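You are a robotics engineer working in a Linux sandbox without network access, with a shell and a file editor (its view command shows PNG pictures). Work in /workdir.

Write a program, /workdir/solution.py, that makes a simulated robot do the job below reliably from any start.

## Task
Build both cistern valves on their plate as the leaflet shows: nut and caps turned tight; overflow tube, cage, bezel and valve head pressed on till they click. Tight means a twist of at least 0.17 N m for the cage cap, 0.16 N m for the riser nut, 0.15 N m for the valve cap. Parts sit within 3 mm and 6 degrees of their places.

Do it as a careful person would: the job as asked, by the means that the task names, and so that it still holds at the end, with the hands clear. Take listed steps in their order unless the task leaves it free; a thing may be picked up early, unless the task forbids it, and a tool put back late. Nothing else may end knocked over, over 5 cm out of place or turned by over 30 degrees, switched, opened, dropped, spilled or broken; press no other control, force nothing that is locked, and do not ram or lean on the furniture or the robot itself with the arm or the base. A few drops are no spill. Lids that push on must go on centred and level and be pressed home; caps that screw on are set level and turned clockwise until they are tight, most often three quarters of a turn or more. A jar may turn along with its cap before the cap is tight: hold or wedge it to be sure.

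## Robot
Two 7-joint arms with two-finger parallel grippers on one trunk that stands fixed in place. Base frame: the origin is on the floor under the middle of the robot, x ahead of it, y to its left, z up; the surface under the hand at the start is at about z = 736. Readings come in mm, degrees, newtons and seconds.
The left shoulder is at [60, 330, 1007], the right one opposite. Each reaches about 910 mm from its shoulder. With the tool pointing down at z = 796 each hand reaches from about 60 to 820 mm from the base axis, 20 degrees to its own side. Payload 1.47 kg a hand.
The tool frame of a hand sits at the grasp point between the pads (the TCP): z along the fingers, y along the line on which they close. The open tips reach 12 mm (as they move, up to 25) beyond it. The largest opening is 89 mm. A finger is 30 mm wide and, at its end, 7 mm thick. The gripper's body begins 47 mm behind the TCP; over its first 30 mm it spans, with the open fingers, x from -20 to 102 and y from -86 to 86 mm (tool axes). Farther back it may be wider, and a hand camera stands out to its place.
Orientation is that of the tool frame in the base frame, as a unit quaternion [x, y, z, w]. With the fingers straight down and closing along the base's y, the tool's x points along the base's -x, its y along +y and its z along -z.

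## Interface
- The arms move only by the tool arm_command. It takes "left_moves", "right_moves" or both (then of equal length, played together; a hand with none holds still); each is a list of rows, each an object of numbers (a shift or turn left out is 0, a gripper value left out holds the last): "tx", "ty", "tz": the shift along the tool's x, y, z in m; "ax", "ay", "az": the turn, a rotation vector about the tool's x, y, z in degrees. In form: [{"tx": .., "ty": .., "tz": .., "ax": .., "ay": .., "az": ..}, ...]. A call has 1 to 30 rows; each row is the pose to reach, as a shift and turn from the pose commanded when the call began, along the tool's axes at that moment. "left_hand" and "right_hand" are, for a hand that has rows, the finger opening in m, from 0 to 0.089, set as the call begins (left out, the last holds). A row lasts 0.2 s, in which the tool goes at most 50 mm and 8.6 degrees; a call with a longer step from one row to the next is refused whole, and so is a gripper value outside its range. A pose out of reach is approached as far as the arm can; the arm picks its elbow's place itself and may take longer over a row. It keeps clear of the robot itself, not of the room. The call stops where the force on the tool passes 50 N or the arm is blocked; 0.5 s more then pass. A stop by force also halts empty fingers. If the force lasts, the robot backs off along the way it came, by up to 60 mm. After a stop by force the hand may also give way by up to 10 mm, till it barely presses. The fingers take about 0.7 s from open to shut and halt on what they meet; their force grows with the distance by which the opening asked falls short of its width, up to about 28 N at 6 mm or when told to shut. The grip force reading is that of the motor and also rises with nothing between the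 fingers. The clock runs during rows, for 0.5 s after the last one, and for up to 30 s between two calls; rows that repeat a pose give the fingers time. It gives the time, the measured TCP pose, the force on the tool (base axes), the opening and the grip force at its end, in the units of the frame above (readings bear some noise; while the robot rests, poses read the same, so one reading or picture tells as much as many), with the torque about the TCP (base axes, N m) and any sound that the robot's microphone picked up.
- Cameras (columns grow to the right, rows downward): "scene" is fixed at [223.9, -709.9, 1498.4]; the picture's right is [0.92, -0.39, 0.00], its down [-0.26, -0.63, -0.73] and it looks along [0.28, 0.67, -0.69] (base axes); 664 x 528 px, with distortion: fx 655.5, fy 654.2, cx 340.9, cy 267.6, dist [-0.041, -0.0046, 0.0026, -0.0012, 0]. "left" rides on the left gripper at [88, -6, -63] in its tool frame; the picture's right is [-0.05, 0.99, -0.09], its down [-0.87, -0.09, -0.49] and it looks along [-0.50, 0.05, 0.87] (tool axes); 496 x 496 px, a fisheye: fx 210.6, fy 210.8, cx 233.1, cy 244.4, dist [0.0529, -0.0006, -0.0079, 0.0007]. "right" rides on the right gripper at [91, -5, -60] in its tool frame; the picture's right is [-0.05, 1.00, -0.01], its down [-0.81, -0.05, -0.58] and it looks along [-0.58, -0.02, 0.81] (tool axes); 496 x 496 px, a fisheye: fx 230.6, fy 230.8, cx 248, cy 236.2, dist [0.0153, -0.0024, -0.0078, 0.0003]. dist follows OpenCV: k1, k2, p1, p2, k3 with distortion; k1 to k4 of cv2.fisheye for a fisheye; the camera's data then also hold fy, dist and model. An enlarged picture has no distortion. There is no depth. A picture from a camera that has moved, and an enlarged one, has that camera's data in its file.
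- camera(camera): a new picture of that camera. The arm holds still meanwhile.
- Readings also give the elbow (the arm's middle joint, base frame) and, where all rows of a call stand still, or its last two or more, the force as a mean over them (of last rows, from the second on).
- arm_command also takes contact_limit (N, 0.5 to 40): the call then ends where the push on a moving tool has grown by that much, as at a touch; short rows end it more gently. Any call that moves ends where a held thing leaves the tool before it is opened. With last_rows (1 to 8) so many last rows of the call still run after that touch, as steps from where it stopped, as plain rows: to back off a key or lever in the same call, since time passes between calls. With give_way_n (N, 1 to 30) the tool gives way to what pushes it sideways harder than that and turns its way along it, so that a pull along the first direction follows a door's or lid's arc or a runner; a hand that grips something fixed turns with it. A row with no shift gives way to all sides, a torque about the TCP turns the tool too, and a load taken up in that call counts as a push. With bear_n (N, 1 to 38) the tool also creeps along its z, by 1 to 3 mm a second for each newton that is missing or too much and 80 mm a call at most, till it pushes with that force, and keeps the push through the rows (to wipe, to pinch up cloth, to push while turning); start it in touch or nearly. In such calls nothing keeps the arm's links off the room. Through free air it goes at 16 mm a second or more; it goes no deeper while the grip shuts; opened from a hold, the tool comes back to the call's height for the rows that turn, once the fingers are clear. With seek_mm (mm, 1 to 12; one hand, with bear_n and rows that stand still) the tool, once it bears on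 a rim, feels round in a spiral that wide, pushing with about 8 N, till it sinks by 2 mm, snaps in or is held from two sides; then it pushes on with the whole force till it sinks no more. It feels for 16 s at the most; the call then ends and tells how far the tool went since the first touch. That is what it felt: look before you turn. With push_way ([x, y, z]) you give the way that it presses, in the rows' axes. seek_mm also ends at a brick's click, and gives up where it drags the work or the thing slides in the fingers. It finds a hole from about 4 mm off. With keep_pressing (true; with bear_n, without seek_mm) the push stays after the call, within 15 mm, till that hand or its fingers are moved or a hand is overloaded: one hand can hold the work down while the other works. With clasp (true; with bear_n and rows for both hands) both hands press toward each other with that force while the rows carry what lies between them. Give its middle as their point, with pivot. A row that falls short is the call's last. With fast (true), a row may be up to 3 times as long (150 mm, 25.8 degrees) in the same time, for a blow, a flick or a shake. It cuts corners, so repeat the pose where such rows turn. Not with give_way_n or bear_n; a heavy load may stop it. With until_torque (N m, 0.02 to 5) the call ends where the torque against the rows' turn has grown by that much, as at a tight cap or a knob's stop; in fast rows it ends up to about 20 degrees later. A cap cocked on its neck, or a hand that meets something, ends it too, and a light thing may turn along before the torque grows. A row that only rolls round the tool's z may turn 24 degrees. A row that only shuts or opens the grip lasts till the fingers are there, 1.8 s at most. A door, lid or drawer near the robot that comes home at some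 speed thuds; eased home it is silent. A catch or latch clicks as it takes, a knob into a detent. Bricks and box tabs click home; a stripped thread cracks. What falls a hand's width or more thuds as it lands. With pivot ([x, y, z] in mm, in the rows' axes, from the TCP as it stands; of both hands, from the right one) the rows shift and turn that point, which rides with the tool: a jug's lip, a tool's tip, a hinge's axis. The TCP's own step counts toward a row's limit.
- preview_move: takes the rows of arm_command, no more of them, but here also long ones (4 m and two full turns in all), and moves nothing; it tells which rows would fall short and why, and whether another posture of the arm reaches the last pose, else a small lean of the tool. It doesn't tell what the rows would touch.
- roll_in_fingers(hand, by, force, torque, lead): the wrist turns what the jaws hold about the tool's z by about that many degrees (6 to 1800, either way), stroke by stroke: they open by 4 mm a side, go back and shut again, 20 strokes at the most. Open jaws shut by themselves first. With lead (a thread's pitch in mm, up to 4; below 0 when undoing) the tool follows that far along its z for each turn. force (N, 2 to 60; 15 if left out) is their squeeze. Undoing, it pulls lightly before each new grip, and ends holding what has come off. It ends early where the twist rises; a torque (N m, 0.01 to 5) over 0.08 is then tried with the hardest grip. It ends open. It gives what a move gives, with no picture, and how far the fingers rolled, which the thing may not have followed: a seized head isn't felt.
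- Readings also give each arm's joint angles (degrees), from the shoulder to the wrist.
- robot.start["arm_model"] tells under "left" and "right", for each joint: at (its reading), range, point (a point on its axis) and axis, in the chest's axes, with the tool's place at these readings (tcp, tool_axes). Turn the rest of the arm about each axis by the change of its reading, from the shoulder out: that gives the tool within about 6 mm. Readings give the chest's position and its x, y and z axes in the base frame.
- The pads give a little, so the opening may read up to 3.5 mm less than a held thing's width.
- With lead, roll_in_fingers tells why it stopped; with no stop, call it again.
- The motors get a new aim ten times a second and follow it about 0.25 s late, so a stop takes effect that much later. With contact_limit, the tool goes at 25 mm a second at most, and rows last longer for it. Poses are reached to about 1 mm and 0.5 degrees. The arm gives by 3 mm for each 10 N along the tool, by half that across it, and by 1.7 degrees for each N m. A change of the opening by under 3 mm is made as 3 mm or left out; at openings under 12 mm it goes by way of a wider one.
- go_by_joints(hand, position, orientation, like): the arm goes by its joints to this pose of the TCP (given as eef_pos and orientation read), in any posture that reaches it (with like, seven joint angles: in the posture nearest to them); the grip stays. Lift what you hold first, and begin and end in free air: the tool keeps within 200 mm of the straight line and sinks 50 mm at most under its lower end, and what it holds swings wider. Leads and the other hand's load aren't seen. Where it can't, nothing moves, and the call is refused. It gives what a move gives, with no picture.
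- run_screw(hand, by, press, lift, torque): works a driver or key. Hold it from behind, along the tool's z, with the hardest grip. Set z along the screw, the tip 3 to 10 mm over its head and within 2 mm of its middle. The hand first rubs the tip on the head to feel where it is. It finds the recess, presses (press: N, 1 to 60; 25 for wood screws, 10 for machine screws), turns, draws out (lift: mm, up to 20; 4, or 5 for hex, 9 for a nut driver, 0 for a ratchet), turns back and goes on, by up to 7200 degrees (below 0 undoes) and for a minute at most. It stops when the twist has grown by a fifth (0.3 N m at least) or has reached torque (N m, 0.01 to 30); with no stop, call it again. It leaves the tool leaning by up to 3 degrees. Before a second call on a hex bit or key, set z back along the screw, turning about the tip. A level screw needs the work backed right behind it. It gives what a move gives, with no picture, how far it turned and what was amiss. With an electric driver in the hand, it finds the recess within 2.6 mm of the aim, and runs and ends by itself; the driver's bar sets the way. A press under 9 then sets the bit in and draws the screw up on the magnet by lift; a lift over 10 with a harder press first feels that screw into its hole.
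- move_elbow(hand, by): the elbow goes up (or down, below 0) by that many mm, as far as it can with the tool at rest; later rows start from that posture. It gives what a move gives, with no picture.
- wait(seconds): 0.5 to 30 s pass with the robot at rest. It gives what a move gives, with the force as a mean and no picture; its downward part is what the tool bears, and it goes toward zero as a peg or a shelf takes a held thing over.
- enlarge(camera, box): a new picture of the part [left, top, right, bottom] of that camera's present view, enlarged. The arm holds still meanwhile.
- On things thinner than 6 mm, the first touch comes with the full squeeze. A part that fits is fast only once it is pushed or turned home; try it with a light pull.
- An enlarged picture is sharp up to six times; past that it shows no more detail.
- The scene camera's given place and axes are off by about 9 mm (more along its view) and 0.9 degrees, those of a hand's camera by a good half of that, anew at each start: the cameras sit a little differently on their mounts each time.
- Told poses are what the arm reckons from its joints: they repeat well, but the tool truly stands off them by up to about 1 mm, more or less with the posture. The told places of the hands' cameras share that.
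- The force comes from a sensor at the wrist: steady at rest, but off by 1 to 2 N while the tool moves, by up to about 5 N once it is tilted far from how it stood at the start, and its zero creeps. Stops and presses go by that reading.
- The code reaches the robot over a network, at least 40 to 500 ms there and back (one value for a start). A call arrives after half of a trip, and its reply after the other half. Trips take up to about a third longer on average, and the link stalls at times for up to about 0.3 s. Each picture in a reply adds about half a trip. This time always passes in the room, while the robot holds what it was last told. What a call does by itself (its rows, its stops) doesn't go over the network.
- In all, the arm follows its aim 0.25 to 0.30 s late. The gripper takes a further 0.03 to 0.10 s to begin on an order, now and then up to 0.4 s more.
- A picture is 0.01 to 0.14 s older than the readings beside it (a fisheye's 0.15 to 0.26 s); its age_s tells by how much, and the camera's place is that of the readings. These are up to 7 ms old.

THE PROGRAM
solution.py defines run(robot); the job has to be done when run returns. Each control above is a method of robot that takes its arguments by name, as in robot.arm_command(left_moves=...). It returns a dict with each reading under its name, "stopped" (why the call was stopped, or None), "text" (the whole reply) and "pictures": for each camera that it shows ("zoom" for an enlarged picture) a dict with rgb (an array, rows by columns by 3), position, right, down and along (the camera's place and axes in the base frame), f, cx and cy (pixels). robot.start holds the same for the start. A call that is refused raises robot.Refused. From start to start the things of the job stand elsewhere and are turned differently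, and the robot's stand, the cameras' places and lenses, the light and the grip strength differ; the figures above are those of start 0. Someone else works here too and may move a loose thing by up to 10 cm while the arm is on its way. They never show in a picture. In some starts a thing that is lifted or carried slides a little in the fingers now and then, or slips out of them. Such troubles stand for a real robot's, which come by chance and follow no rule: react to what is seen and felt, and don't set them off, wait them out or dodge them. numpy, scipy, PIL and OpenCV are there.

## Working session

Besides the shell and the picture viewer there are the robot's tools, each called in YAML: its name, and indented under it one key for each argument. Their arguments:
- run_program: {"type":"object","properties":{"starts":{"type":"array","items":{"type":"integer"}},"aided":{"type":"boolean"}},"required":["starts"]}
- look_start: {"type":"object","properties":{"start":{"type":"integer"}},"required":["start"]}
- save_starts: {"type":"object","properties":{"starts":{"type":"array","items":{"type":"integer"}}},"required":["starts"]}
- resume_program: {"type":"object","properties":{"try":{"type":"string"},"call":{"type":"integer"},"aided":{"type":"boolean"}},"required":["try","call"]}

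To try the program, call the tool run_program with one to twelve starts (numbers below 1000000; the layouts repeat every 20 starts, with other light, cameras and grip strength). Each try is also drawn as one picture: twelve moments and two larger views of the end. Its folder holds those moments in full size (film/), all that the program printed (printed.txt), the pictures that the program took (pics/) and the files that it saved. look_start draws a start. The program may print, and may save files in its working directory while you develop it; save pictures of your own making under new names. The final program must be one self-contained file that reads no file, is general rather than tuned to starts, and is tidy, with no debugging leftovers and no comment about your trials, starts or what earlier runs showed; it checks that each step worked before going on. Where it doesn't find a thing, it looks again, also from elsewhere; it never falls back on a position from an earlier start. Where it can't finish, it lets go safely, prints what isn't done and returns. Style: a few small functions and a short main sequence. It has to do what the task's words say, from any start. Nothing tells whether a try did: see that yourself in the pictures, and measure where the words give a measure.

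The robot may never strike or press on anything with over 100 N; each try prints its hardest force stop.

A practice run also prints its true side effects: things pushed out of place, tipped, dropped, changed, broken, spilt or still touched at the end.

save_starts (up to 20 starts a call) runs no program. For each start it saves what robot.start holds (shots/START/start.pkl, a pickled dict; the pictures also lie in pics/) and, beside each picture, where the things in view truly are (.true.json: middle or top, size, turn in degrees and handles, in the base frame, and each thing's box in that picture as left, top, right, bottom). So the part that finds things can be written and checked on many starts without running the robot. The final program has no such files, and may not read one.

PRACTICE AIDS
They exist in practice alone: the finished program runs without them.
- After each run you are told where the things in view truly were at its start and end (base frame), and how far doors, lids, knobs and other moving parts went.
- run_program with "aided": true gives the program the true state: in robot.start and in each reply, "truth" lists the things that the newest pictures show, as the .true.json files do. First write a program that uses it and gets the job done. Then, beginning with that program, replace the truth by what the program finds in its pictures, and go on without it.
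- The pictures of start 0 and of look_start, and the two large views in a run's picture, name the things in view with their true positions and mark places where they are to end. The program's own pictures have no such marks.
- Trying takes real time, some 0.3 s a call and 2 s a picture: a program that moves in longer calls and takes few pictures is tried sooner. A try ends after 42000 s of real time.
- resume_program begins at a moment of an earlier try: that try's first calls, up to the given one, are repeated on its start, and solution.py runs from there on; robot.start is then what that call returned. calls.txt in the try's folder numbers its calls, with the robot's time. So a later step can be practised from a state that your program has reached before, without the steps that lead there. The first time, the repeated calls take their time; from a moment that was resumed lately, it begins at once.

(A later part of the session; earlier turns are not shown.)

```bash
cd /workdir; cat > dev/st.sh <<'EOF'
#!/bin/bash
# st.sh RUN "step pattern" [n] [exclude] [width]
awk -v p="^== $2" '/^==/{on=($0~p)} on' /workdir/runs/$1/printed.txt | grep -vE "${4:-fit loc}|^ *$" | sed 's/stopped in row \([0-9]*\) ([a-z]* hand): the \(force on the tool changed\|held thing left\|torque grew\)[^{]*/row\1 \2 /; s/ q \[.*//; s/  */ /g; s/\[ /[/g; s/ \]/]/g; s/, / /g' | head -${3:-40} | cut -c1-${5:-230}
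EOF
chmod +x dev/st.sh; dev/st.sh 050_start2 cone 32; dev/st.sh 050_start5 cone 12; dev/st.sh 050_start2 "float spacer" 12; dev/st.sh 050_start5 diaphragm 24
```

```text
== cone washer at call 125 166s
 grip left [363.61 148.62 765.71] [0. 0. -9.15] w 31.1 14
 measure cone washer left 0.79 col 0.7 [0.12 -0.17 -0.7]
 #135 184s arm_ l {'contact_limit': 3} 10 [363.2 148.1 763.2] F [0.4 0.0 0.1] M [-0.01 0.06 0.0] w 45.3 0.0 row7 force on the tool changed 
 press #137 [2. 756.09] 762.2:10(5) 762.4:0(0) drift [0.1 0.2]
 TOUCH cone washer left 0.27 table -0.04 mount 7.22 lean 0
 #139 188s arm_ l {'left_hand': 0.0293} 1 [363.4 148.6 765.9] F [0.0 0.1 0.2] M [-0.02 0.0 0.0] w 29.7 1.5 
 close cone washer 31.1 -1.4
 LOAD cone washer left 0.77 [0.05 0.73 -1.15]
 held [0.71 0.05 27.15] [-0.51 0.11] [([0.1 -0.3 0.7] 0)]
 measure inlet left 0.83 col 5.8 [0.43 0.59 -0.1]
 LOAD cone washer left 0.32 [-0.18 -0.03 8.06]
 held [0.71 0.05 27.15] [-0.51 0.11] [([131.7 -71.7 92.1] 0)]
At the cone washer: the cone washer has slipped.
 LOAD cone washer left 0.32 [-0.09 -0.11 8.07]
 held [0.71 0.05 27.15] [-0.51 0.11] [([131.7 -71.7 92.1] 0)]
 after 0.45 col 7.7 [-0.01 0.22 -0.76] left cone washer
stock 19 level 739.1 scale 1.080 full flush float [521. 504. 748.]; half flush float [437. 480. 753.]; float spacer [637. -34. 749.]; fill float [410. -113. 761.]; valve head [297. 528. 755.]; diaphragm [340. 222. 747.]; float sto
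 grip left [368.12 159.24 765.71] [0. -0. -11.] w 31.1 14
 measure cone washer left 0.80 col 0.6 [0.15 0.05 -0.18]
 #180 242s arm_ l {'contact_limit': 3} 11 [368.2 159.1 763.5] F [-0.1 0.1 0.6] M [-0.05 -0.02 0.01] w 44.4 0.2 row9 force on the tool changed 
 press #182 [2. 756.78] 762.6:10(4) 762.7:1(0) drift [0. 0.]
 TOUCH cone washer left -0.12 table 0.26 mount 7.34 lean 0
 #184 246s arm_ l {'left_hand': 0.0293} 1 [368.0 159.4 765.8] F [0.2 0.2 0.3] M [-0.02 0.0 0.0] w 27.9 2.1 
 close cone washer 31.1 -3.2
 #185 247s arm_ l {'left_hand': 0.0351} 1 [368.0 159.4 765.8] F [0.1 -0.2 0.0] M [0.01 0.01 0.0] w 34.8 0.2 
 #186 248s arm_ l {'left_hand': 0.0293} 1 [368.1 159.4 765.9] F [0.4 0.0 0.1] M [-0.01 0.04 0.0] w 29.1 1.0 
 close cone washer 31.1 -2.0
 LOAD cone washer left 0.82 [0.22 -0.35 -0.18]
 held [-0.12 0.22 25.88] [-0.09 0.02] [([-0.3 0.0 -0.2] 0)]
 measure inlet left 0.83 col 6.0 [-0.21 -0.16 -0.71]
 LOAD cone washer left 0.82 [0.05 -0.1 -0.14]
== cone washer at call 124 157s
 grip right [336.89 -112.75 765.78] [-0. 0. -28.12] w 30.9 14
 measure cone washer right 0.44 col 2.1 [0.17 -0.68 0.09]
 #132 170s arm_ r {'contact_limit': 3} 11 [336.7 -112.8 766.7] F [0.3 -0.2 0.2] M [0.04 0.05 0.02] w 44.9 0.1 row9 force on the tool changed 
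 press #134 [2. 756.85] 762.6:5(2) 762.7:0(0) drift [0.1 0.2]
 TOUCH cone washer right -0.12 table 0.23 mount -9.54 lean 0
 #136 174s arm_ r {'right_hand': 0.0291} 1 [336.2 -113.3 769.8] F [0.5 -0.2 0.1] M [0.04 0.08 0.02] w 28.9 0.0 
 close cone washer 30.9 -2.0
 LOAD cone washer right 0.07 [-0.05 -0.02 3.03]
 held [-0.01 -0. 26.43] [0.25 -0.] [([-87.0 40.1 26.4] 0)]
At the cone washer: the cone washer has slipped.
 LOAD cone washer right 0.07 [0.07 -0.02 3.02]
== float spacer at call 767 992s
 grip left [637.01 -34.18 768.15] [0. -0. -7.74] w 37.4 14
 #770 untwist left [29.2 -4.7 1.7 97.1 0.1 87.5 0.0] None
 measure float spacer left 0.44 col 2.0 [0.61 -0.22 0.61]
 #778 1013s arm_ l {'contact_limit': 3} 11 [636.5 -34.4 762.5] F [0.4 -0.2 0.7] M [0.05 0.07 -0.01] w 52.8 0.0 row10 force on the tool changed 
 press #781 [2. 756.6] 761.6:3(1) 762.1:5(0) 762.1:0(1) drift [1.1 -0.7]
 TOUCH float spacer left -0.55 table 0.55 mount 7.65 lean 0
 #783 1019s arm_ l {'left_hand': 0.0} 1 [636.7 -34.9 769.2] F [0.5 -0.7 -0.3] M [0.1 0.06 -0.01] w 0.0 21.2 
 close float spacer 37.4 -37.4
At the float spacer: the fingers missed the float spacer.
stock 12 level 739.1 scale 1.080 full flush float [521. 504. 748.]; fill float [410. -113. 761.]; valve head [297. 528. 755.]; diaphragm [340. 222. 747.]; float stop [592. 277. 746.]; centre button [263. 596. 753.]; valve cap [468
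 grip right [625.73 -127.02 767.8] [-0. -0. 0.26] w 37.4 14
== diaphragm at call 1431 1756s
 grip right [369.51 -520.73 774.49] [0. 0. 1.64] w 13.2 14
 #1434 untwist left [-31.8 -4.6 0.5 96.4 0.1 88.1 -0.3] None
 measure diaphragm right 0.79 col 0.4 [0.48 -1.31 0.17]
 #1444 1779s arm_ r {'contact_limit': 3} 11 [368.4 -520.2 766.7] F [0.4 0.0 -0.1] M [0.0 0.07 -0.02] w 45.6 0.1 row9 force on the tool changed 
 press #1446 [2. 756.6] 762.5:7(3) 762.7:0(1) drift [0.1 0.]
 TOUCH diaphragm right 0.13 table 0.25 mount -9.78 lean 0
 #1448 1782s arm_ r {'right_hand': 0.0092} 1 [368.3 -520.6 779.0] F [0.5 -0.2 -0.3] M [0.02 0.09 -0.03] w 12.9 10.3 
 close diaphragm 13.2 -0.3
 #1449 1783s arm_ r {'right_hand': 0.0172} 1 [368.3 -520.6 779.0] F [0.5 -0.1 -0.3] M [0.01 0.09 -0.03] w 17.6 0.1 
 #1450 1784s arm_ r {'right_hand': 0.0092} 1 [368.3 -520.6 779.0] F [0.5 -0.2 -0.4] M [0.03 0.08 -0.03] w 12.9 9.2 
 close diaphragm 13.2 -0.3
 #1451 1785s arm_ r {'right_hand': 0.0172} 1 [368.3 -520.6 779.0] F [0.5 -0.2 -0.4] M [0.02 0.09 -0.03] w 17.6 0.1 
 #1452 1786s arm_ r {'right_hand': 0.0092} 1 [368.3 -520.6 779.0] F [0.5 -0.2 -0.3] M [0.02 0.08 -0.03] w 12.9 9.9 
 close diaphragm 13.2 -0.3
 #1453 1787s arm_ r {'right_hand': 0.0172} 1 [368.3 -520.6 779.0] F [0.5 -0.1 -0.4] M [0.02 0.09 -0.03] w 17.6 0.2 
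 #1454 1788s arm_ r {'right_hand': 0.0092} 1 [368.3 -520.6 779.0] F [0.5 -0.2 -0.4] M [0.03 0.09 -0.03] w 12.9 9.8 
 close diaphragm 13.2 -0.3
 #1455 1789s arm_ r {'right_hand': 0.0172} 1 [368.3 -520.6 779.0] F [0.5 -0.2 -0.3] M [0.02 0.1 -0.03] w 17.6 0.0 
 #1456 1790s arm_ r {'right_hand': 0.0092} 1 [368.3 -520.6 779.0] F [0.5 -0.1 -0.4] M [0.01 0.09 -0.03] w 12.9 9.7 
 close diaphragm 13.2 -0.3
 #1457 1791s arm_ r {'right_hand': 0.0172} 1 [368.3 -520.6 779.0] F [0.5 -0.2 -0.4] M [0.03 0.09 -0.03] w 17.6 0.1 
 #1458 1792s arm_ r {'right_hand': 0.0092} 1 [368.3 -520.6 779.0] F [0.5 -0.2 -0.4] M [0.02 0.09 -0.03] w 12.9 9.7 
 close diaphragm 13.2 -0.3
```

```bash
cd /workdir; dev/st.sh 050_start2 "valve cage" 9 "^stock"; dev/st.sh 050_start6 "riser nut" 60 "fit loc|^stock" 330
```

```text
== valve cage at call 968 1241s
 grip left [224.38 264.67 775.89] [50.08 9.27 108.94] w 54.0 14
 fit loc [974 971] 0.08 valve cage [223.83 358.35 790.77] ax[-0.02 -0.97 -0.26] s1.080 [0.12 0.05 -0.1]
 measure valve cage left 0.08 col 2.0 [0.12 0.04 -0.1]
At the valve cage: the valve cage is not where it was.
 grip left [462.45 323.73 782.1] [-3.08 1.08 81.49] w 54.0 14
 fit loc [996 993] 0.26 valve cage [476.3 407.46 788.51] ax[-0.16 -0.97 -0.19] s1.080 [-0.11 -0.05 0.5]
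 measure valve cage left 0.26 col 0.5 [-0.1 -0.07 0.5]
At the valve cage: the valve cage is not where it was.
== riser nut at call 449 618s
 grip right [717.51 -191.33 780.47] [-0. 0. 138.09] w 41.9 14
 measure riser nut right 0.70 col 0.2 [-0.44 1.09 -0.39]
 #460 644s arm_ r {'contact_limit': 3} 11 [716.3 -191.4 765.2] F [-0.2 -0.2 1.5] M [0.01 0.0 0.01] w 55.5 0.1 row10 force on the tool changed 
 press #463 [2. 755.18] 760.8:3(1) 760.8:6(1) 760.9:1(1) drift [0.2 0.2]
 TOUCH riser nut right -0.24 table 0.13 mount -6.56 lean 0
 #465 650s arm_ r {'right_hand': 0.0} 1 [715.9 -190.9 784.3] F [0.1 -0.2 0.4] M [0.03 0.01 -0.01] w 41.4 27.7 
 close riser nut 41.9 -0.5
 LOAD riser nut right 0.85 [-0.08 0.3 0.27]
 held [-0.14 -0.06 40.46] [0.14 -0.13] []
 measure riser pipe right 0.75 col 0.7 [0.08 1.41 0.09]
 LOAD riser nut right 0.83 [0.25 0.09 0.12]
 held [-0.06 0.19 40.34] [0.09 -0.17] []
 lower #492 [28. 113.71 92.68 10.] 116.1<0.9> 115.1<1.1> 114.2<0.8> 113.1<1.2>1(0) 112.4<0.6> 111.4<0.7> 110.4<1.1>0(1) 109.2<0.7> 95.0<0.4> 94.0<0.9> 93.3<0.7> 93.3<0.5> 91.9<0.9> 90.8<0.6> 89.7<0.6> 88.7<0.5> 27.9<0.6> end [0.37 -0.58]
 put_on riser nut [-0.05 0.77 27.86] low 28.0 rise 113.7
 after 0.61 col 0.3 [0.25 -0.14 12.36] right riser nut
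 strokes right [20. 34.64 116.83] 180
 24:-0.01(3) 48:0.04(4) #503 705s arm_ r {'until_torque': np.float64(0.13)} 3 [546.3 -9.6 804.4] F [-1.3 -1.1 0.2] M [0.2 0.01 0.07] w 42.2 27.0 row3 torque grew 
 72:0.12(3) 74:0.19(3) 76:0.20(2) 78:0.20(2) 80:0.17(1) 82:0.19(1) 84:0.20(1) 86:0.23(2) 88:0.24(1) 90:0.26(2) 92:0.32(1) 94:0.29(2) 96:0.28(1) 98:0.29(1) 100:0.32(0) 102:0.29(2) 104:0.35(1)
 #523 ['right: row 3 (row 3: joint 6 7 at its end (1 is at the shoulder); short by 22.0 mm and 1.0 degrees)'] [-39.3 28.3 14.7 57.0 173.5 -94.9 -175.8]
 #524 untwist right [-38.2 -4.6 6.5 96.3 0.3 88.2 -0.4] None
 after 0.72 col 0.3 [-1.2 -0.93 12.54] left riser nut
The riser nut sits too high.
 grip right [547.2 -8.2 809.08] [37.42 -6.6 46.56] w 41.9 14
 measure riser nut right 0.41 col 0.2 [-0.2 -0.94 -0.29]
 #541 777s arm_ r {'right_hand': 0.0} 1 [546.7 -9.1 813.1] F [1.6 -4.2 0.4] M [0.23 0.03 0.05] w 41.4 27.5 
 close riser nut 41.9 -0.5
 #542 778s arm_ r {} 3 [546.2 -9.2 843.0] F [0.3 -2.6 -0.2] M [0.17 -0.01 0.05] w 25.8 27.5 row3 held thing left 
 LOAD riser nut right 0.09 [-0.1 -0.2 0.03]
 held [-10.43 -0. 37.] [35.36 0.] []
At the riser nut: the riser nut has slipped.
 LOAD riser nut right 0.07 [-0.17 0.05 -0.02]
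 held [-10.43 -0. 37.] [35.36 0.] []
 spot [631.59 -411.46 774.74] [-6.62 -37.53 -1.9]
 #546 782s arm_ r {} 16 [553.9 -47.7 939.0] F [0.3 -2.4 0.1] M [0.31 0.02 0.08] w 0.0 20.6 row5 held thing left 
At the riser nut: the right arm was stopped on its way.
 LOAD riser nut right 0.07 [-0.11 0.09 0.01]
 held [-10.43 -0. 37.] [35.36 0.] []
 grip left [652.12 296.88 779.59] [-0. 0. 3.2] w 41.9 14
 measure riser nut left 0.30 col 0.6 [-1.15 6.38 0.43]
At the riser nut: the riser nut is not where it was.
 grip left [653.51 298.41 779.76] [-0. 0. 3.05] w 41.9 14
 measure riser nut left 0.28 col 0.7 [-0.06 5.18 0.23]
At the riser nut: the riser nut is not where it was.
 grip left [653.55 298.49 779.72] [0. 0. 3.04] w 41.9 14
 measure riser nut left 0.28 col 0.7 [1.27 5.33 -0.12]
At the riser nut: the riser nut is not where it was.
 grip left [653.53 298.52 779.62] [-0. 0. 3.04] w 41.9 14
 measure riser nut left 0.29 col 0.7 [0.08 5.16 0.43]
At the riser nut: the riser nut is not where it was.
 grip left [653.52 298.5 779.58] [0. -0. 3.04] w 41.9 14
 measure riser nut left 0.29 col 0.7 [0.02 5.18 0.23]
At the riser nut: the riser nut is not where it was.
4.61 times; it has an f cx and cy of its own
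Traceback (most recent call last):
 File "solution.py" line 1594 in run
 install(arms,bench,step)
 ~~~~~~~^^^^^^^^^^^^^^^^^
 File "solution.py" line 1476 in install
 raise Trouble(f"the {step.name} could not be fitted")
```

```bash
cd /workdir; for r in 050_start2 050_start5 050_start7 044_start0 044_start3 044_start4; do echo "## $r"; dev/st.sh $r "riser nut" 90 "fit loc|^stock" 420 | sed -n '/put_on/,$p' | sed 's/#[0-9]* [0-9]*s arm_.*torque grew/STOP/' | cut -c1-300; done
```

```text
## 050_start2
 put_on riser nut [-0.01 -0.04 30.7] low 30.0 rise 114.5
 after 0.68 col 0.3 [0.71 0.3 13.06] left riser nut
 strokes left [40. -0. 120.51] 110
 24:0.01(1) 48:0.00(1) 72:-0.09(2) 96:-0.08(1) 110:-0.04(2)
 24:0.06(0) 48:0.07(1) 72:-0.03(2) 96:-0.03(1) 110:-0.03(2)
 24:0.00(0) 48:0.04(1) 72:-0.08(1) 96:-0.07(2) 110:-0.07(1)
 24:0.11(5) 48:0.05(3) 72:-0.03(1) 96:-0.06(2) 110:-0.07(1)
 24:0.03(0) 48:-0.02(1) 72:-0.02(0) 96:-0.04(3) 110:-0.06(0)
 24:0.06(1) 48:0.02(1) 72:-0.11(2) 96:-0.10(2) 110:-0.10(1)
 24:0.04(3) 48:0.00(2) 72:0.03(1) 96:-0.10(3) 110:-0.07(2)
 24:0.08(5) 48:0.05(3) 72:-0.05(1) 96:-0.07(3) 110:-0.08(4)
 24:-0.02(2) 48:0.01(1) 72:-0.05(1) 96:-0.04(3) 110:-0.09(0)
 24:0.04(1) 48:0.08(1) 72:0.03(1) 96:-0.03(1) 110:-0.08(2)
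 24:0.00(4) 48:-0.07(1) 72:-0.03(3) 96:-0.09(1) 110:-0.07(2)
 24:0.04(1) 48:0.01(1) 72:-0.09(1) 96:-0.08(1) 110:-0.07(1)
 24:-0.02(2) 48:-0.09(1) 72:-0.11(1) 96:-0.13(2) 110:-0.10(2)
 24:0.03(1) 48:0.02(1) 72:-0.02(1) 96:-0.08(1) 110:-0.07(1)
 24:0.01(1) 48:0.05(0) 72:-0.02(0) 96:-0.09(1) 110:-0.07(1)
 24:-0.01(1) 48:-0.03(1) 72:-0.08(1) 96:-0.10(1) 110:-0.11(2)
 24:0.05(4) 48:0.00(1) 72:-0.04(2) 96:-0.07(3) 110:-0.10(1)
 24:0.11(5) 26:0.06(1) 50:0.06(1) 74:0.01(2) 98:-0.05(2) 110:-0.02(4)
 24:0.05(2) 48:0.08(1) 72:-0.03(2) 96:0.00(1) 110:0.01(3)
 STOP 
 17:-0.01(2) 19:0.36(2)
 after 0.68 col 0.2 [0.75 0.31 0.62] left riser nut
## 050_start5
 put_on riser nut [-0.06 -0.47 27.81] low 28.0 rise 113.9
 after 0.69 col 0.6 [0.29 -0.38 15.53] left riser nut
 strokes right [13.68 37.59 138.04] 180
 24:0.04(0) 48:-0.02(2) 72:-0.02(1) 96:0.02(0) 120:-0.02(1) 144:-0.01(0) 168:0.00(2) 180:0.01(1)
 24:-0.01(1) 48:-0.00(0) 72:-0.03(1) 96:-0.02(2) 120:-0.02(1) 144:-0.03(2) 168:-0.03(3) 180:-0.03(1)
 24:-0.02(1) 48:0.07(1) 72:-0.04(1) 96:0.02(2) 120:-0.08(2) 144:0.00(1) 168:0.01(2) 180:-0.04(1)
 24:0.04(1) 48:0.06(4) 72:0.03(1) 96:0.05(1) 120:0.02(1) 144:0.02(0) 168:-0.08(1) 180:-0.11(3)
 24:-0.01(1) 48:0.03(1) 72:-0.00(0) 96:-0.03(1) 120:-0.00(1) 144:0.01(2) 168:-0.06(1) 180:-0.02(2)
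 24:0.02(2) 48:0.01(3) 72:0.00(2) 96:-0.01(1) 120:-0.02(2) 144:-0.06(1) 168:-0.03(4) 180:-0.05(2)
 24:-0.03(2) 48:0.00(1) 72:0.03(2) 96:0.05(2) 120:-0.03(4) 144:-0.05(2) 168:-0.09(4) 180:-0.10(2)
 24:-0.02(1) 48:0.04(1) 72:-0.02(0) 96:-0.02(2) 120:0.00(1) 144:0.00(1) 168:-0.06(3) 180:-0.06(2)
 24:0.06(3) 48:-0.03(1) 72:-0.02(1) 96:-0.01(1) 120:-0.02(2) 144:0.02(1) 168:-0.05(3) 180:-0.04(2)
 24:0.01(1) 48:-0.02(1) 72:0.03(0) 96:0.04(1) 120:-0.01(1) 144:-0.01(1) 168:-0.01(1) 180:-0.05(3)
 24:0.06(1) 48:0.08(1) 72:0.01(2) 96:0.06(1) 120:0.07(3) 144:-0.00(2) 168:-0.02(3) 180:-0.00(2)
 24:0.03(2) 48:0.06(2) 72:0.05(3) 96:0.01(4) 120:0.02(1) 144:0.07(4) 168:0.03(4) 180:0.04(5)
 24:0.06(2) 48:0.05(0) 72:0.06(2) 96:0.09(3) 120:0.08(1) 144:0.06(0) 168:0.04(2) 180:0.03(1)
 24:-0.00(2) 48:0.00(1) 72:0.01(2) 96:0.03(3) 120:-0.00(2) 144:-0.02(2) 168:-0.02(4) 180:-0.01(3)
 24:0.00(2) 48:0.05(3) 72:0.00(3) STOP 
 96:0.02(2) 98:0.23(1) 100:0.22(2) 102:0.27(1) 104:0.25(0) 106:0.28(0) 108:0.26(1) STOP 
 108:-0.17(1) 110:0.66(1)
 after 0.56 col 0.4 [0.29 -0.7 -0.48] right riser nut
## 050_start7
 put_on riser nut [-0.14 -0.4 28.1] low 28.5 rise 114.8
 after 0.66 col 0.4 [0.14 -0.64 14.] right riser nut
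 strokes right [34.64 -20. 39.36] 40
 24:0.03(3) 40:0.05(2)
 24:0.10(4) 40:0.08(2)
 24:0.03(1) 40:0.12(4)
 24:0.05(1) 40:0.08(2)
 24:0.03(2) 40:0.05(2)
 24:0.01(3) 40:0.05(3)
 24:0.03(2) 40:0.09(3)
 24:0.03(2) 40:0.08(2)
 24:0.10(2) 40:0.12(2)
 24:0.08(2) 40:0.05(2)
 24:0.04(3) 40:0.06(3)
 24:0.01(2) 40:0.07(3)
 24:0.03(3) 40:0.04(3)
 24:0.05(3) 40:0.08(3)
 24:0.07(4) 40:0.10(3)
 24:0.05(3) 40:0.05(3)
 24:0.02(3) 40:0.06(2)
 24:0.04(2) 40:0.06(2)
 24:0.05(3) 40:0.08(3)
 24:0.02(3) 40:0.04(2)
 24:0.06(2) 40:0.09(2)
 24:0.02(2) 40:0.07(1)
 24:0.05(3) 40:0.04(4)
 24:0.04(3) 40:0.06(3)
 24:0.04(3) 40:0.10(2)
 24:0.01(1) 40:0.02(2)
 24:0.05(1) 40:0.06(2)
 24:0.05(3) 40:0.12(3)
 24:0.09(4) 40:0.07(2)
 24:0.03(1) 40:0.08(3)
 24:0.09(4) 40:0.09(1)
 24:0.08(3) 40:0.04(2)
 24:0.05(3) 40:0.05(3)
 24:0.04(2) 40:0.08(3)
 24:0.09(3) 40:0.07(4)
 24:0.08(4) 40:0.10(3)
 24:0.04(3) 40:0.07(2)
 24:0.11(3) 26:0.07(2) 40:0.08(0)
 24:0.02(1) 40:0.09(1)
 24:0.01(2) 40:0.05(2)
 24:0.05(3) 40:0.04(2)
 24:0.06(3) 40:0.10(3)
 24:0.06(1) 40:0.09(3)
 24:0.02(2) 40:0.11(4)
 24:0.05(3) 40:0.09(1)
 24:0.08(5) 40:0.07(4)
 24:0.02(2) 40:0.12(1)
 24:0.06(2) 40:0.11(4)
 24:0.04(3) 40:0.08(4)
 24:0.01(2) 40:0.12(5)
 24:0.01(2) 40:0.04(3)
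 24:0.09(4) 40:0.09(4)
 24:0.08(3) 40:0.13(1)
 24:0.04(1) 40:0.05(2)
 24:0.13(5) 26:0.10(2) 40:0.09(1)
 24:0.02(4) 40:0.03(3)
 24:0.13(2) 26:0.25(2) 28:0.22(1) 30:0.28(1) 32:0.31(2) 34:0.31(1) 36:0.32(1) 38:0.34(1) 40:0.34(1)
 STOP 
 2:-0.07(3) 4:0.29(4) 6:0.32(4) 8:0.31(3) 10:0.31(3) 12:0.53(1)
 after 0.68 col 0.5 [0.36 -0.27 1.43] right riser nut
## 044_start0
 put_on riser nut [0.45 0.13 17.19] low 17.5 rise 101.9
 after 0.66 col 0.5 [0.32 -0.05 11.71] right riser nut
 strokes right [20. 34.64 115.72] 180
 24:-0.04(2) 48:-0.07(1) 72:-0.07(1) 96:-0.14(2) 120:-0.10(2) 144:0.01(1) 168:-0.03(0) 180:0.04(1)
 24:-0.06(2) 48:-0.08(0) 72:-0.08(1) 96:-0.07(2) 120:-0.07(1) 144:-0.02(2) 168:0.06(2) 180:0.11(1)
 24:-0.06(3) 48:0.01(1) 72:-0.06(1) 96:0.02(2) 120:-0.01(1) 144:0.01(1) 168:0.06(1) 180:0.12(0)
 24:0.02(4) 48:0.03(1) 72:-0.02(2) 96:-0.06(0) 120:0.05(3) 144:0.05(1) 168:0.11(1) 180:0.20(4)
 24:0.01(3) 48:0.01(1) 72:-0.00(2) 96:-0.06(1) 120:0.02(1) 144:-0.05(2) 168:0.07(0) 180:0.17(1)
 24:0.05(2) 48:0.03(1) 72:0.02(3) 96:-0.00(2) 120:-0.02(2) 144:0.03(3) 168:0.16(2) 170:0.16(2) 172:0.14(1) 174:0.19(1) 176:0.14(1) 178:0.20(1) 180:0.19(2)
 24:0.07(0) 48:0.03(2) 72:-0.03(2) 96:-0.03(2) 120:0.06(2) 144:0.07(0) 168:0.08(1) 180:0.12(1)
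 24:0.06(1) 48:0.00(1) 72:-0.03(3) 96:-0.05(3) 120:0.02(4) 144:0.03(2) 168:0.16(3) 170:0.09(2) 180:0.18(3)
 24:0.02(0) 48:0.04(0) 72:0.05(1) 96:-0.00(4) 120:0.03(2) 144:0.03(2) 168:0.11(7) 170:0.11(3) 180:0.14(1)
 #873 ['right: row 20 (row 20: joint 6 at its end (1 is at the shoulder); short by 3.0 mm and 5.0 degrees)'] [22.6 82.3 -22.2 29.7 -121.5 -90.7 56.9]
 STOP 
 24:0.07(6) 26:0.06(1) 28:0.08(2) 30:0.07(3) 32:0.01(3) 34:0.07(0) 58:0.10(1) 82:0.09(2) 106:0.05(3) 130:0.09(2) 154:0.10(1) 178:0.18(2) 180:0.20(3)
 #895 ['right: row 20 (row 20: joint 6 at its end (1 is at the shoulder); short by 3.0 mm and 6.0 degrees)'] [22.1 85.9 -25.8 22.7 -117.8 -92.9 59.6]
 STOP 
 24:0.02(3) 26:0.04(4) 28:0.05(1) 30:0.05(3) 32:0.03(2) 34:0.07(4) 58:-0.01(1) 82:0.01(1) 106:0.00(1) 130:0.05(1) 154:0.06(0) 178:0.11(5) 180:0.17(1)
 #912 ['right: row 20 (row 20: joint 6 at its end (1 is at the shoulder); short by 3.0 mm and 5.0 degrees)'] [21.7 83.9 -19.2 26.0 -124.5 -90.8 58.5]
 STOP 
 23:0.05(7) 25:0.05(2) 27:0.06(2) 29:0.10(2) 31:0.04(1) 33:0.02(1) 57:0.11(1) 81:0.04(1) 105:0.01(1) 129:0.05(2) STOP 
 153:0.05(1) 155:0.36(2) 157:0.35(2) 159:0.36(2) 161:0.62(3)
 after 0.70 col 0.5 [-0.11 -0.25 0.59] right riser nut
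## 044_start3
 put_on riser nut [-0.32 -0.2 26.3] low 27.0 rise 112.3
 after 0.68 col 0.5 [0.45 -0.07 12.99] right riser nut
 strokes right [0. 40. 142.28] 180
 24:-0.00(2) 48:-0.07(2) 72:-0.11(2) 96:-0.11(2) 120:-0.16(1) 144:-0.20(1) 168:-0.16(2) 180:-0.17(3)
 24:0.01(3) 48:-0.01(2) 72:-0.07(2) 96:-0.09(1) 120:-0.14(2) 144:-0.12(1) 168:-0.13(0) 180:-0.20(1)
 24:-0.01(2) 48:-0.06(1) 72:-0.10(2) 96:-0.11(1) 120:-0.20(2) 144:-0.21(1) 168:-0.20(2) 180:-0.22(2)
 24:0.04(2) 48:-0.06(1) 72:-0.11(1) 96:-0.15(1) 120:-0.18(0) 144:-0.22(3) 168:-0.20(1) 180:-0.19(1)
 24:-0.02(3) 48:-0.06(1) 72:-0.13(2) 96:-0.17(2) 120:-0.21(1) 144:-0.24(2) 168:-0.24(4) 180:-0.19(3)
 24:-0.01(2) 48:-0.07(1) 72:-0.12(0) 96:-0.15(1) 120:-0.20(1) 144:-0.21(3) 168:-0.22(1) 180:-0.22(1)
 24:-0.04(1) 48:-0.08(1) 72:-0.10(2) 96:-0.15(0) 120:-0.16(0) 144:-0.21(1) 168:-0.25(1) 180:-0.15(3)
 24:-0.01(2) 48:-0.03(1) 72:-0.08(0) 96:-0.18(2) 120:-0.17(1) 144:-0.24(1) 168:-0.18(1) 180:-0.19(3)
 24:-0.05(0) 48:-0.08(0) 72:-0.10(1) 96:-0.12(1) 120:-0.17(0) 144:-0.24(2) 168:-0.25(1) 180:-0.18(3)
 24:0.00(0) 48:-0.07(1) 72:-0.15(1) 96:-0.16(1) 120:-0.23(3) 144:-0.27(1) 168:-0.21(2) 180:-0.23(2)
 24:-0.02(2) 48:-0.07(1) 72:-0.10(0) 96:-0.16(1) 120:-0.20(3) 144:-0.26(1) 168:-0.24(1) 180:-0.21(3)
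 24:0.01(1) 48:0.02(1) 72:-0.08(1) 96:-0.13(2) 120:-0.12(0) 144:-0.19(2) 168:-0.17(2) 180:-0.19(3)
 24:0.01(2) 48:-0.02(2) 72:-0.06(1) 96:-0.17(2) 120:-0.16(1) 144:-0.21(1) STOP 
 168:-0.17(2) 170:0.32(2) 172:0.32(2) 174:0.59(2)
 #612 ['right: row 5 (row 5: joint 6 7 at its end (1 is at the shoulder); short by 22.0 mm and 1.0 degrees)'] [30.9 31.2 16.3 54.7 171.4 -94.6 -175.2]
 #613 untwist right [33.0 -5.2 5.4 99.0 0.5 85.9 -0.5] None
 after 0.63 col 0.5 [0.6 0.13 0.7] right riser nut
## 044_start4
 put_on riser nut [-0. -0.45 19.77] low 20.5 rise 104.8
 after 0.63 col 0.3 [0.34 0.01 11.23] right riser nut
 strokes right [20. 34.64 115.96] 180
 24:0.02(1) 48:-0.02(1) 72:-0.09(1) 96:-0.09(1) 120:-0.11(0) 144:-0.09(1) 168:-0.09(4) 180:-0.16(1)
 24:0.00(1) 48:-0.06(2) 72:-0.03(4) 96:-0.08(0) 120:-0.11(3) 144:-0.10(2) 168:-0.09(1) 180:-0.08(0)
 24:-0.07(1) 48:-0.07(1) 72:-0.08(1) 96:-0.06(1) 120:-0.07(1) 144:-0.14(0) 168:-0.13(1) 180:-0.08(0)
 24:0.00(2) 48:-0.04(1) 72:-0.02(1) 96:-0.09(0) 120:-0.05(1) 144:-0.08(3) 168:-0.12(2) 180:-0.12(2)
 24:0.01(0) 48:-0.02(1) 72:-0.05(1) 96:-0.08(1) 120:-0.09(3) 144:-0.12(2) 168:-0.08(3) 180:-0.09(1)
 24:0.03(2) 48:0.03(0) 72:-0.04(1) 96:-0.06(2) 120:-0.05(1) 144:-0.12(3) 168:-0.05(1) 180:-0.07(0)
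 24:0.01(1) 48:-0.01(2) 72:-0.03(1) 96:-0.07(1) 120:-0.09(1) 144:-0.08(1) 168:-0.10(1) 180:-0.08(1)
 24:0.01(1) 48:0.03(2) 72:-0.02(0) 96:-0.06(0) 120:-0.07(2) 144:-0.12(1) 168:-0.07(1) 180:-0.07(2)
 24:-0.00(1) 48:-0.01(1) 72:0.01(1) 96:-0.07(1) 120:-0.04(1) 144:-0.07(1) 168:-0.06(2) 180:-0.09(3)
 24:0.01(2) 48:-0.05(2) 72:-0.08(0) 96:-0.09(0) 120:-0.08(2) 144:-0.09(1) 168:-0.13(1) 180:-0.08(2)
 24:0.00(1) 48:-0.01(1) 72:-0.03(4) 96:-0.04(1) 120:-0.02(3) 144:-0.06(3) 168:-0.04(2) 180:-0.01(2)
 STOP 
 20:-0.16(0) 22:0.30(1) 24:0.27(1) 26:0.28(1) 28:0.63(1)
 after 0.65 col 0.6 [0.35 -0.13 0.44] right riser nut
```

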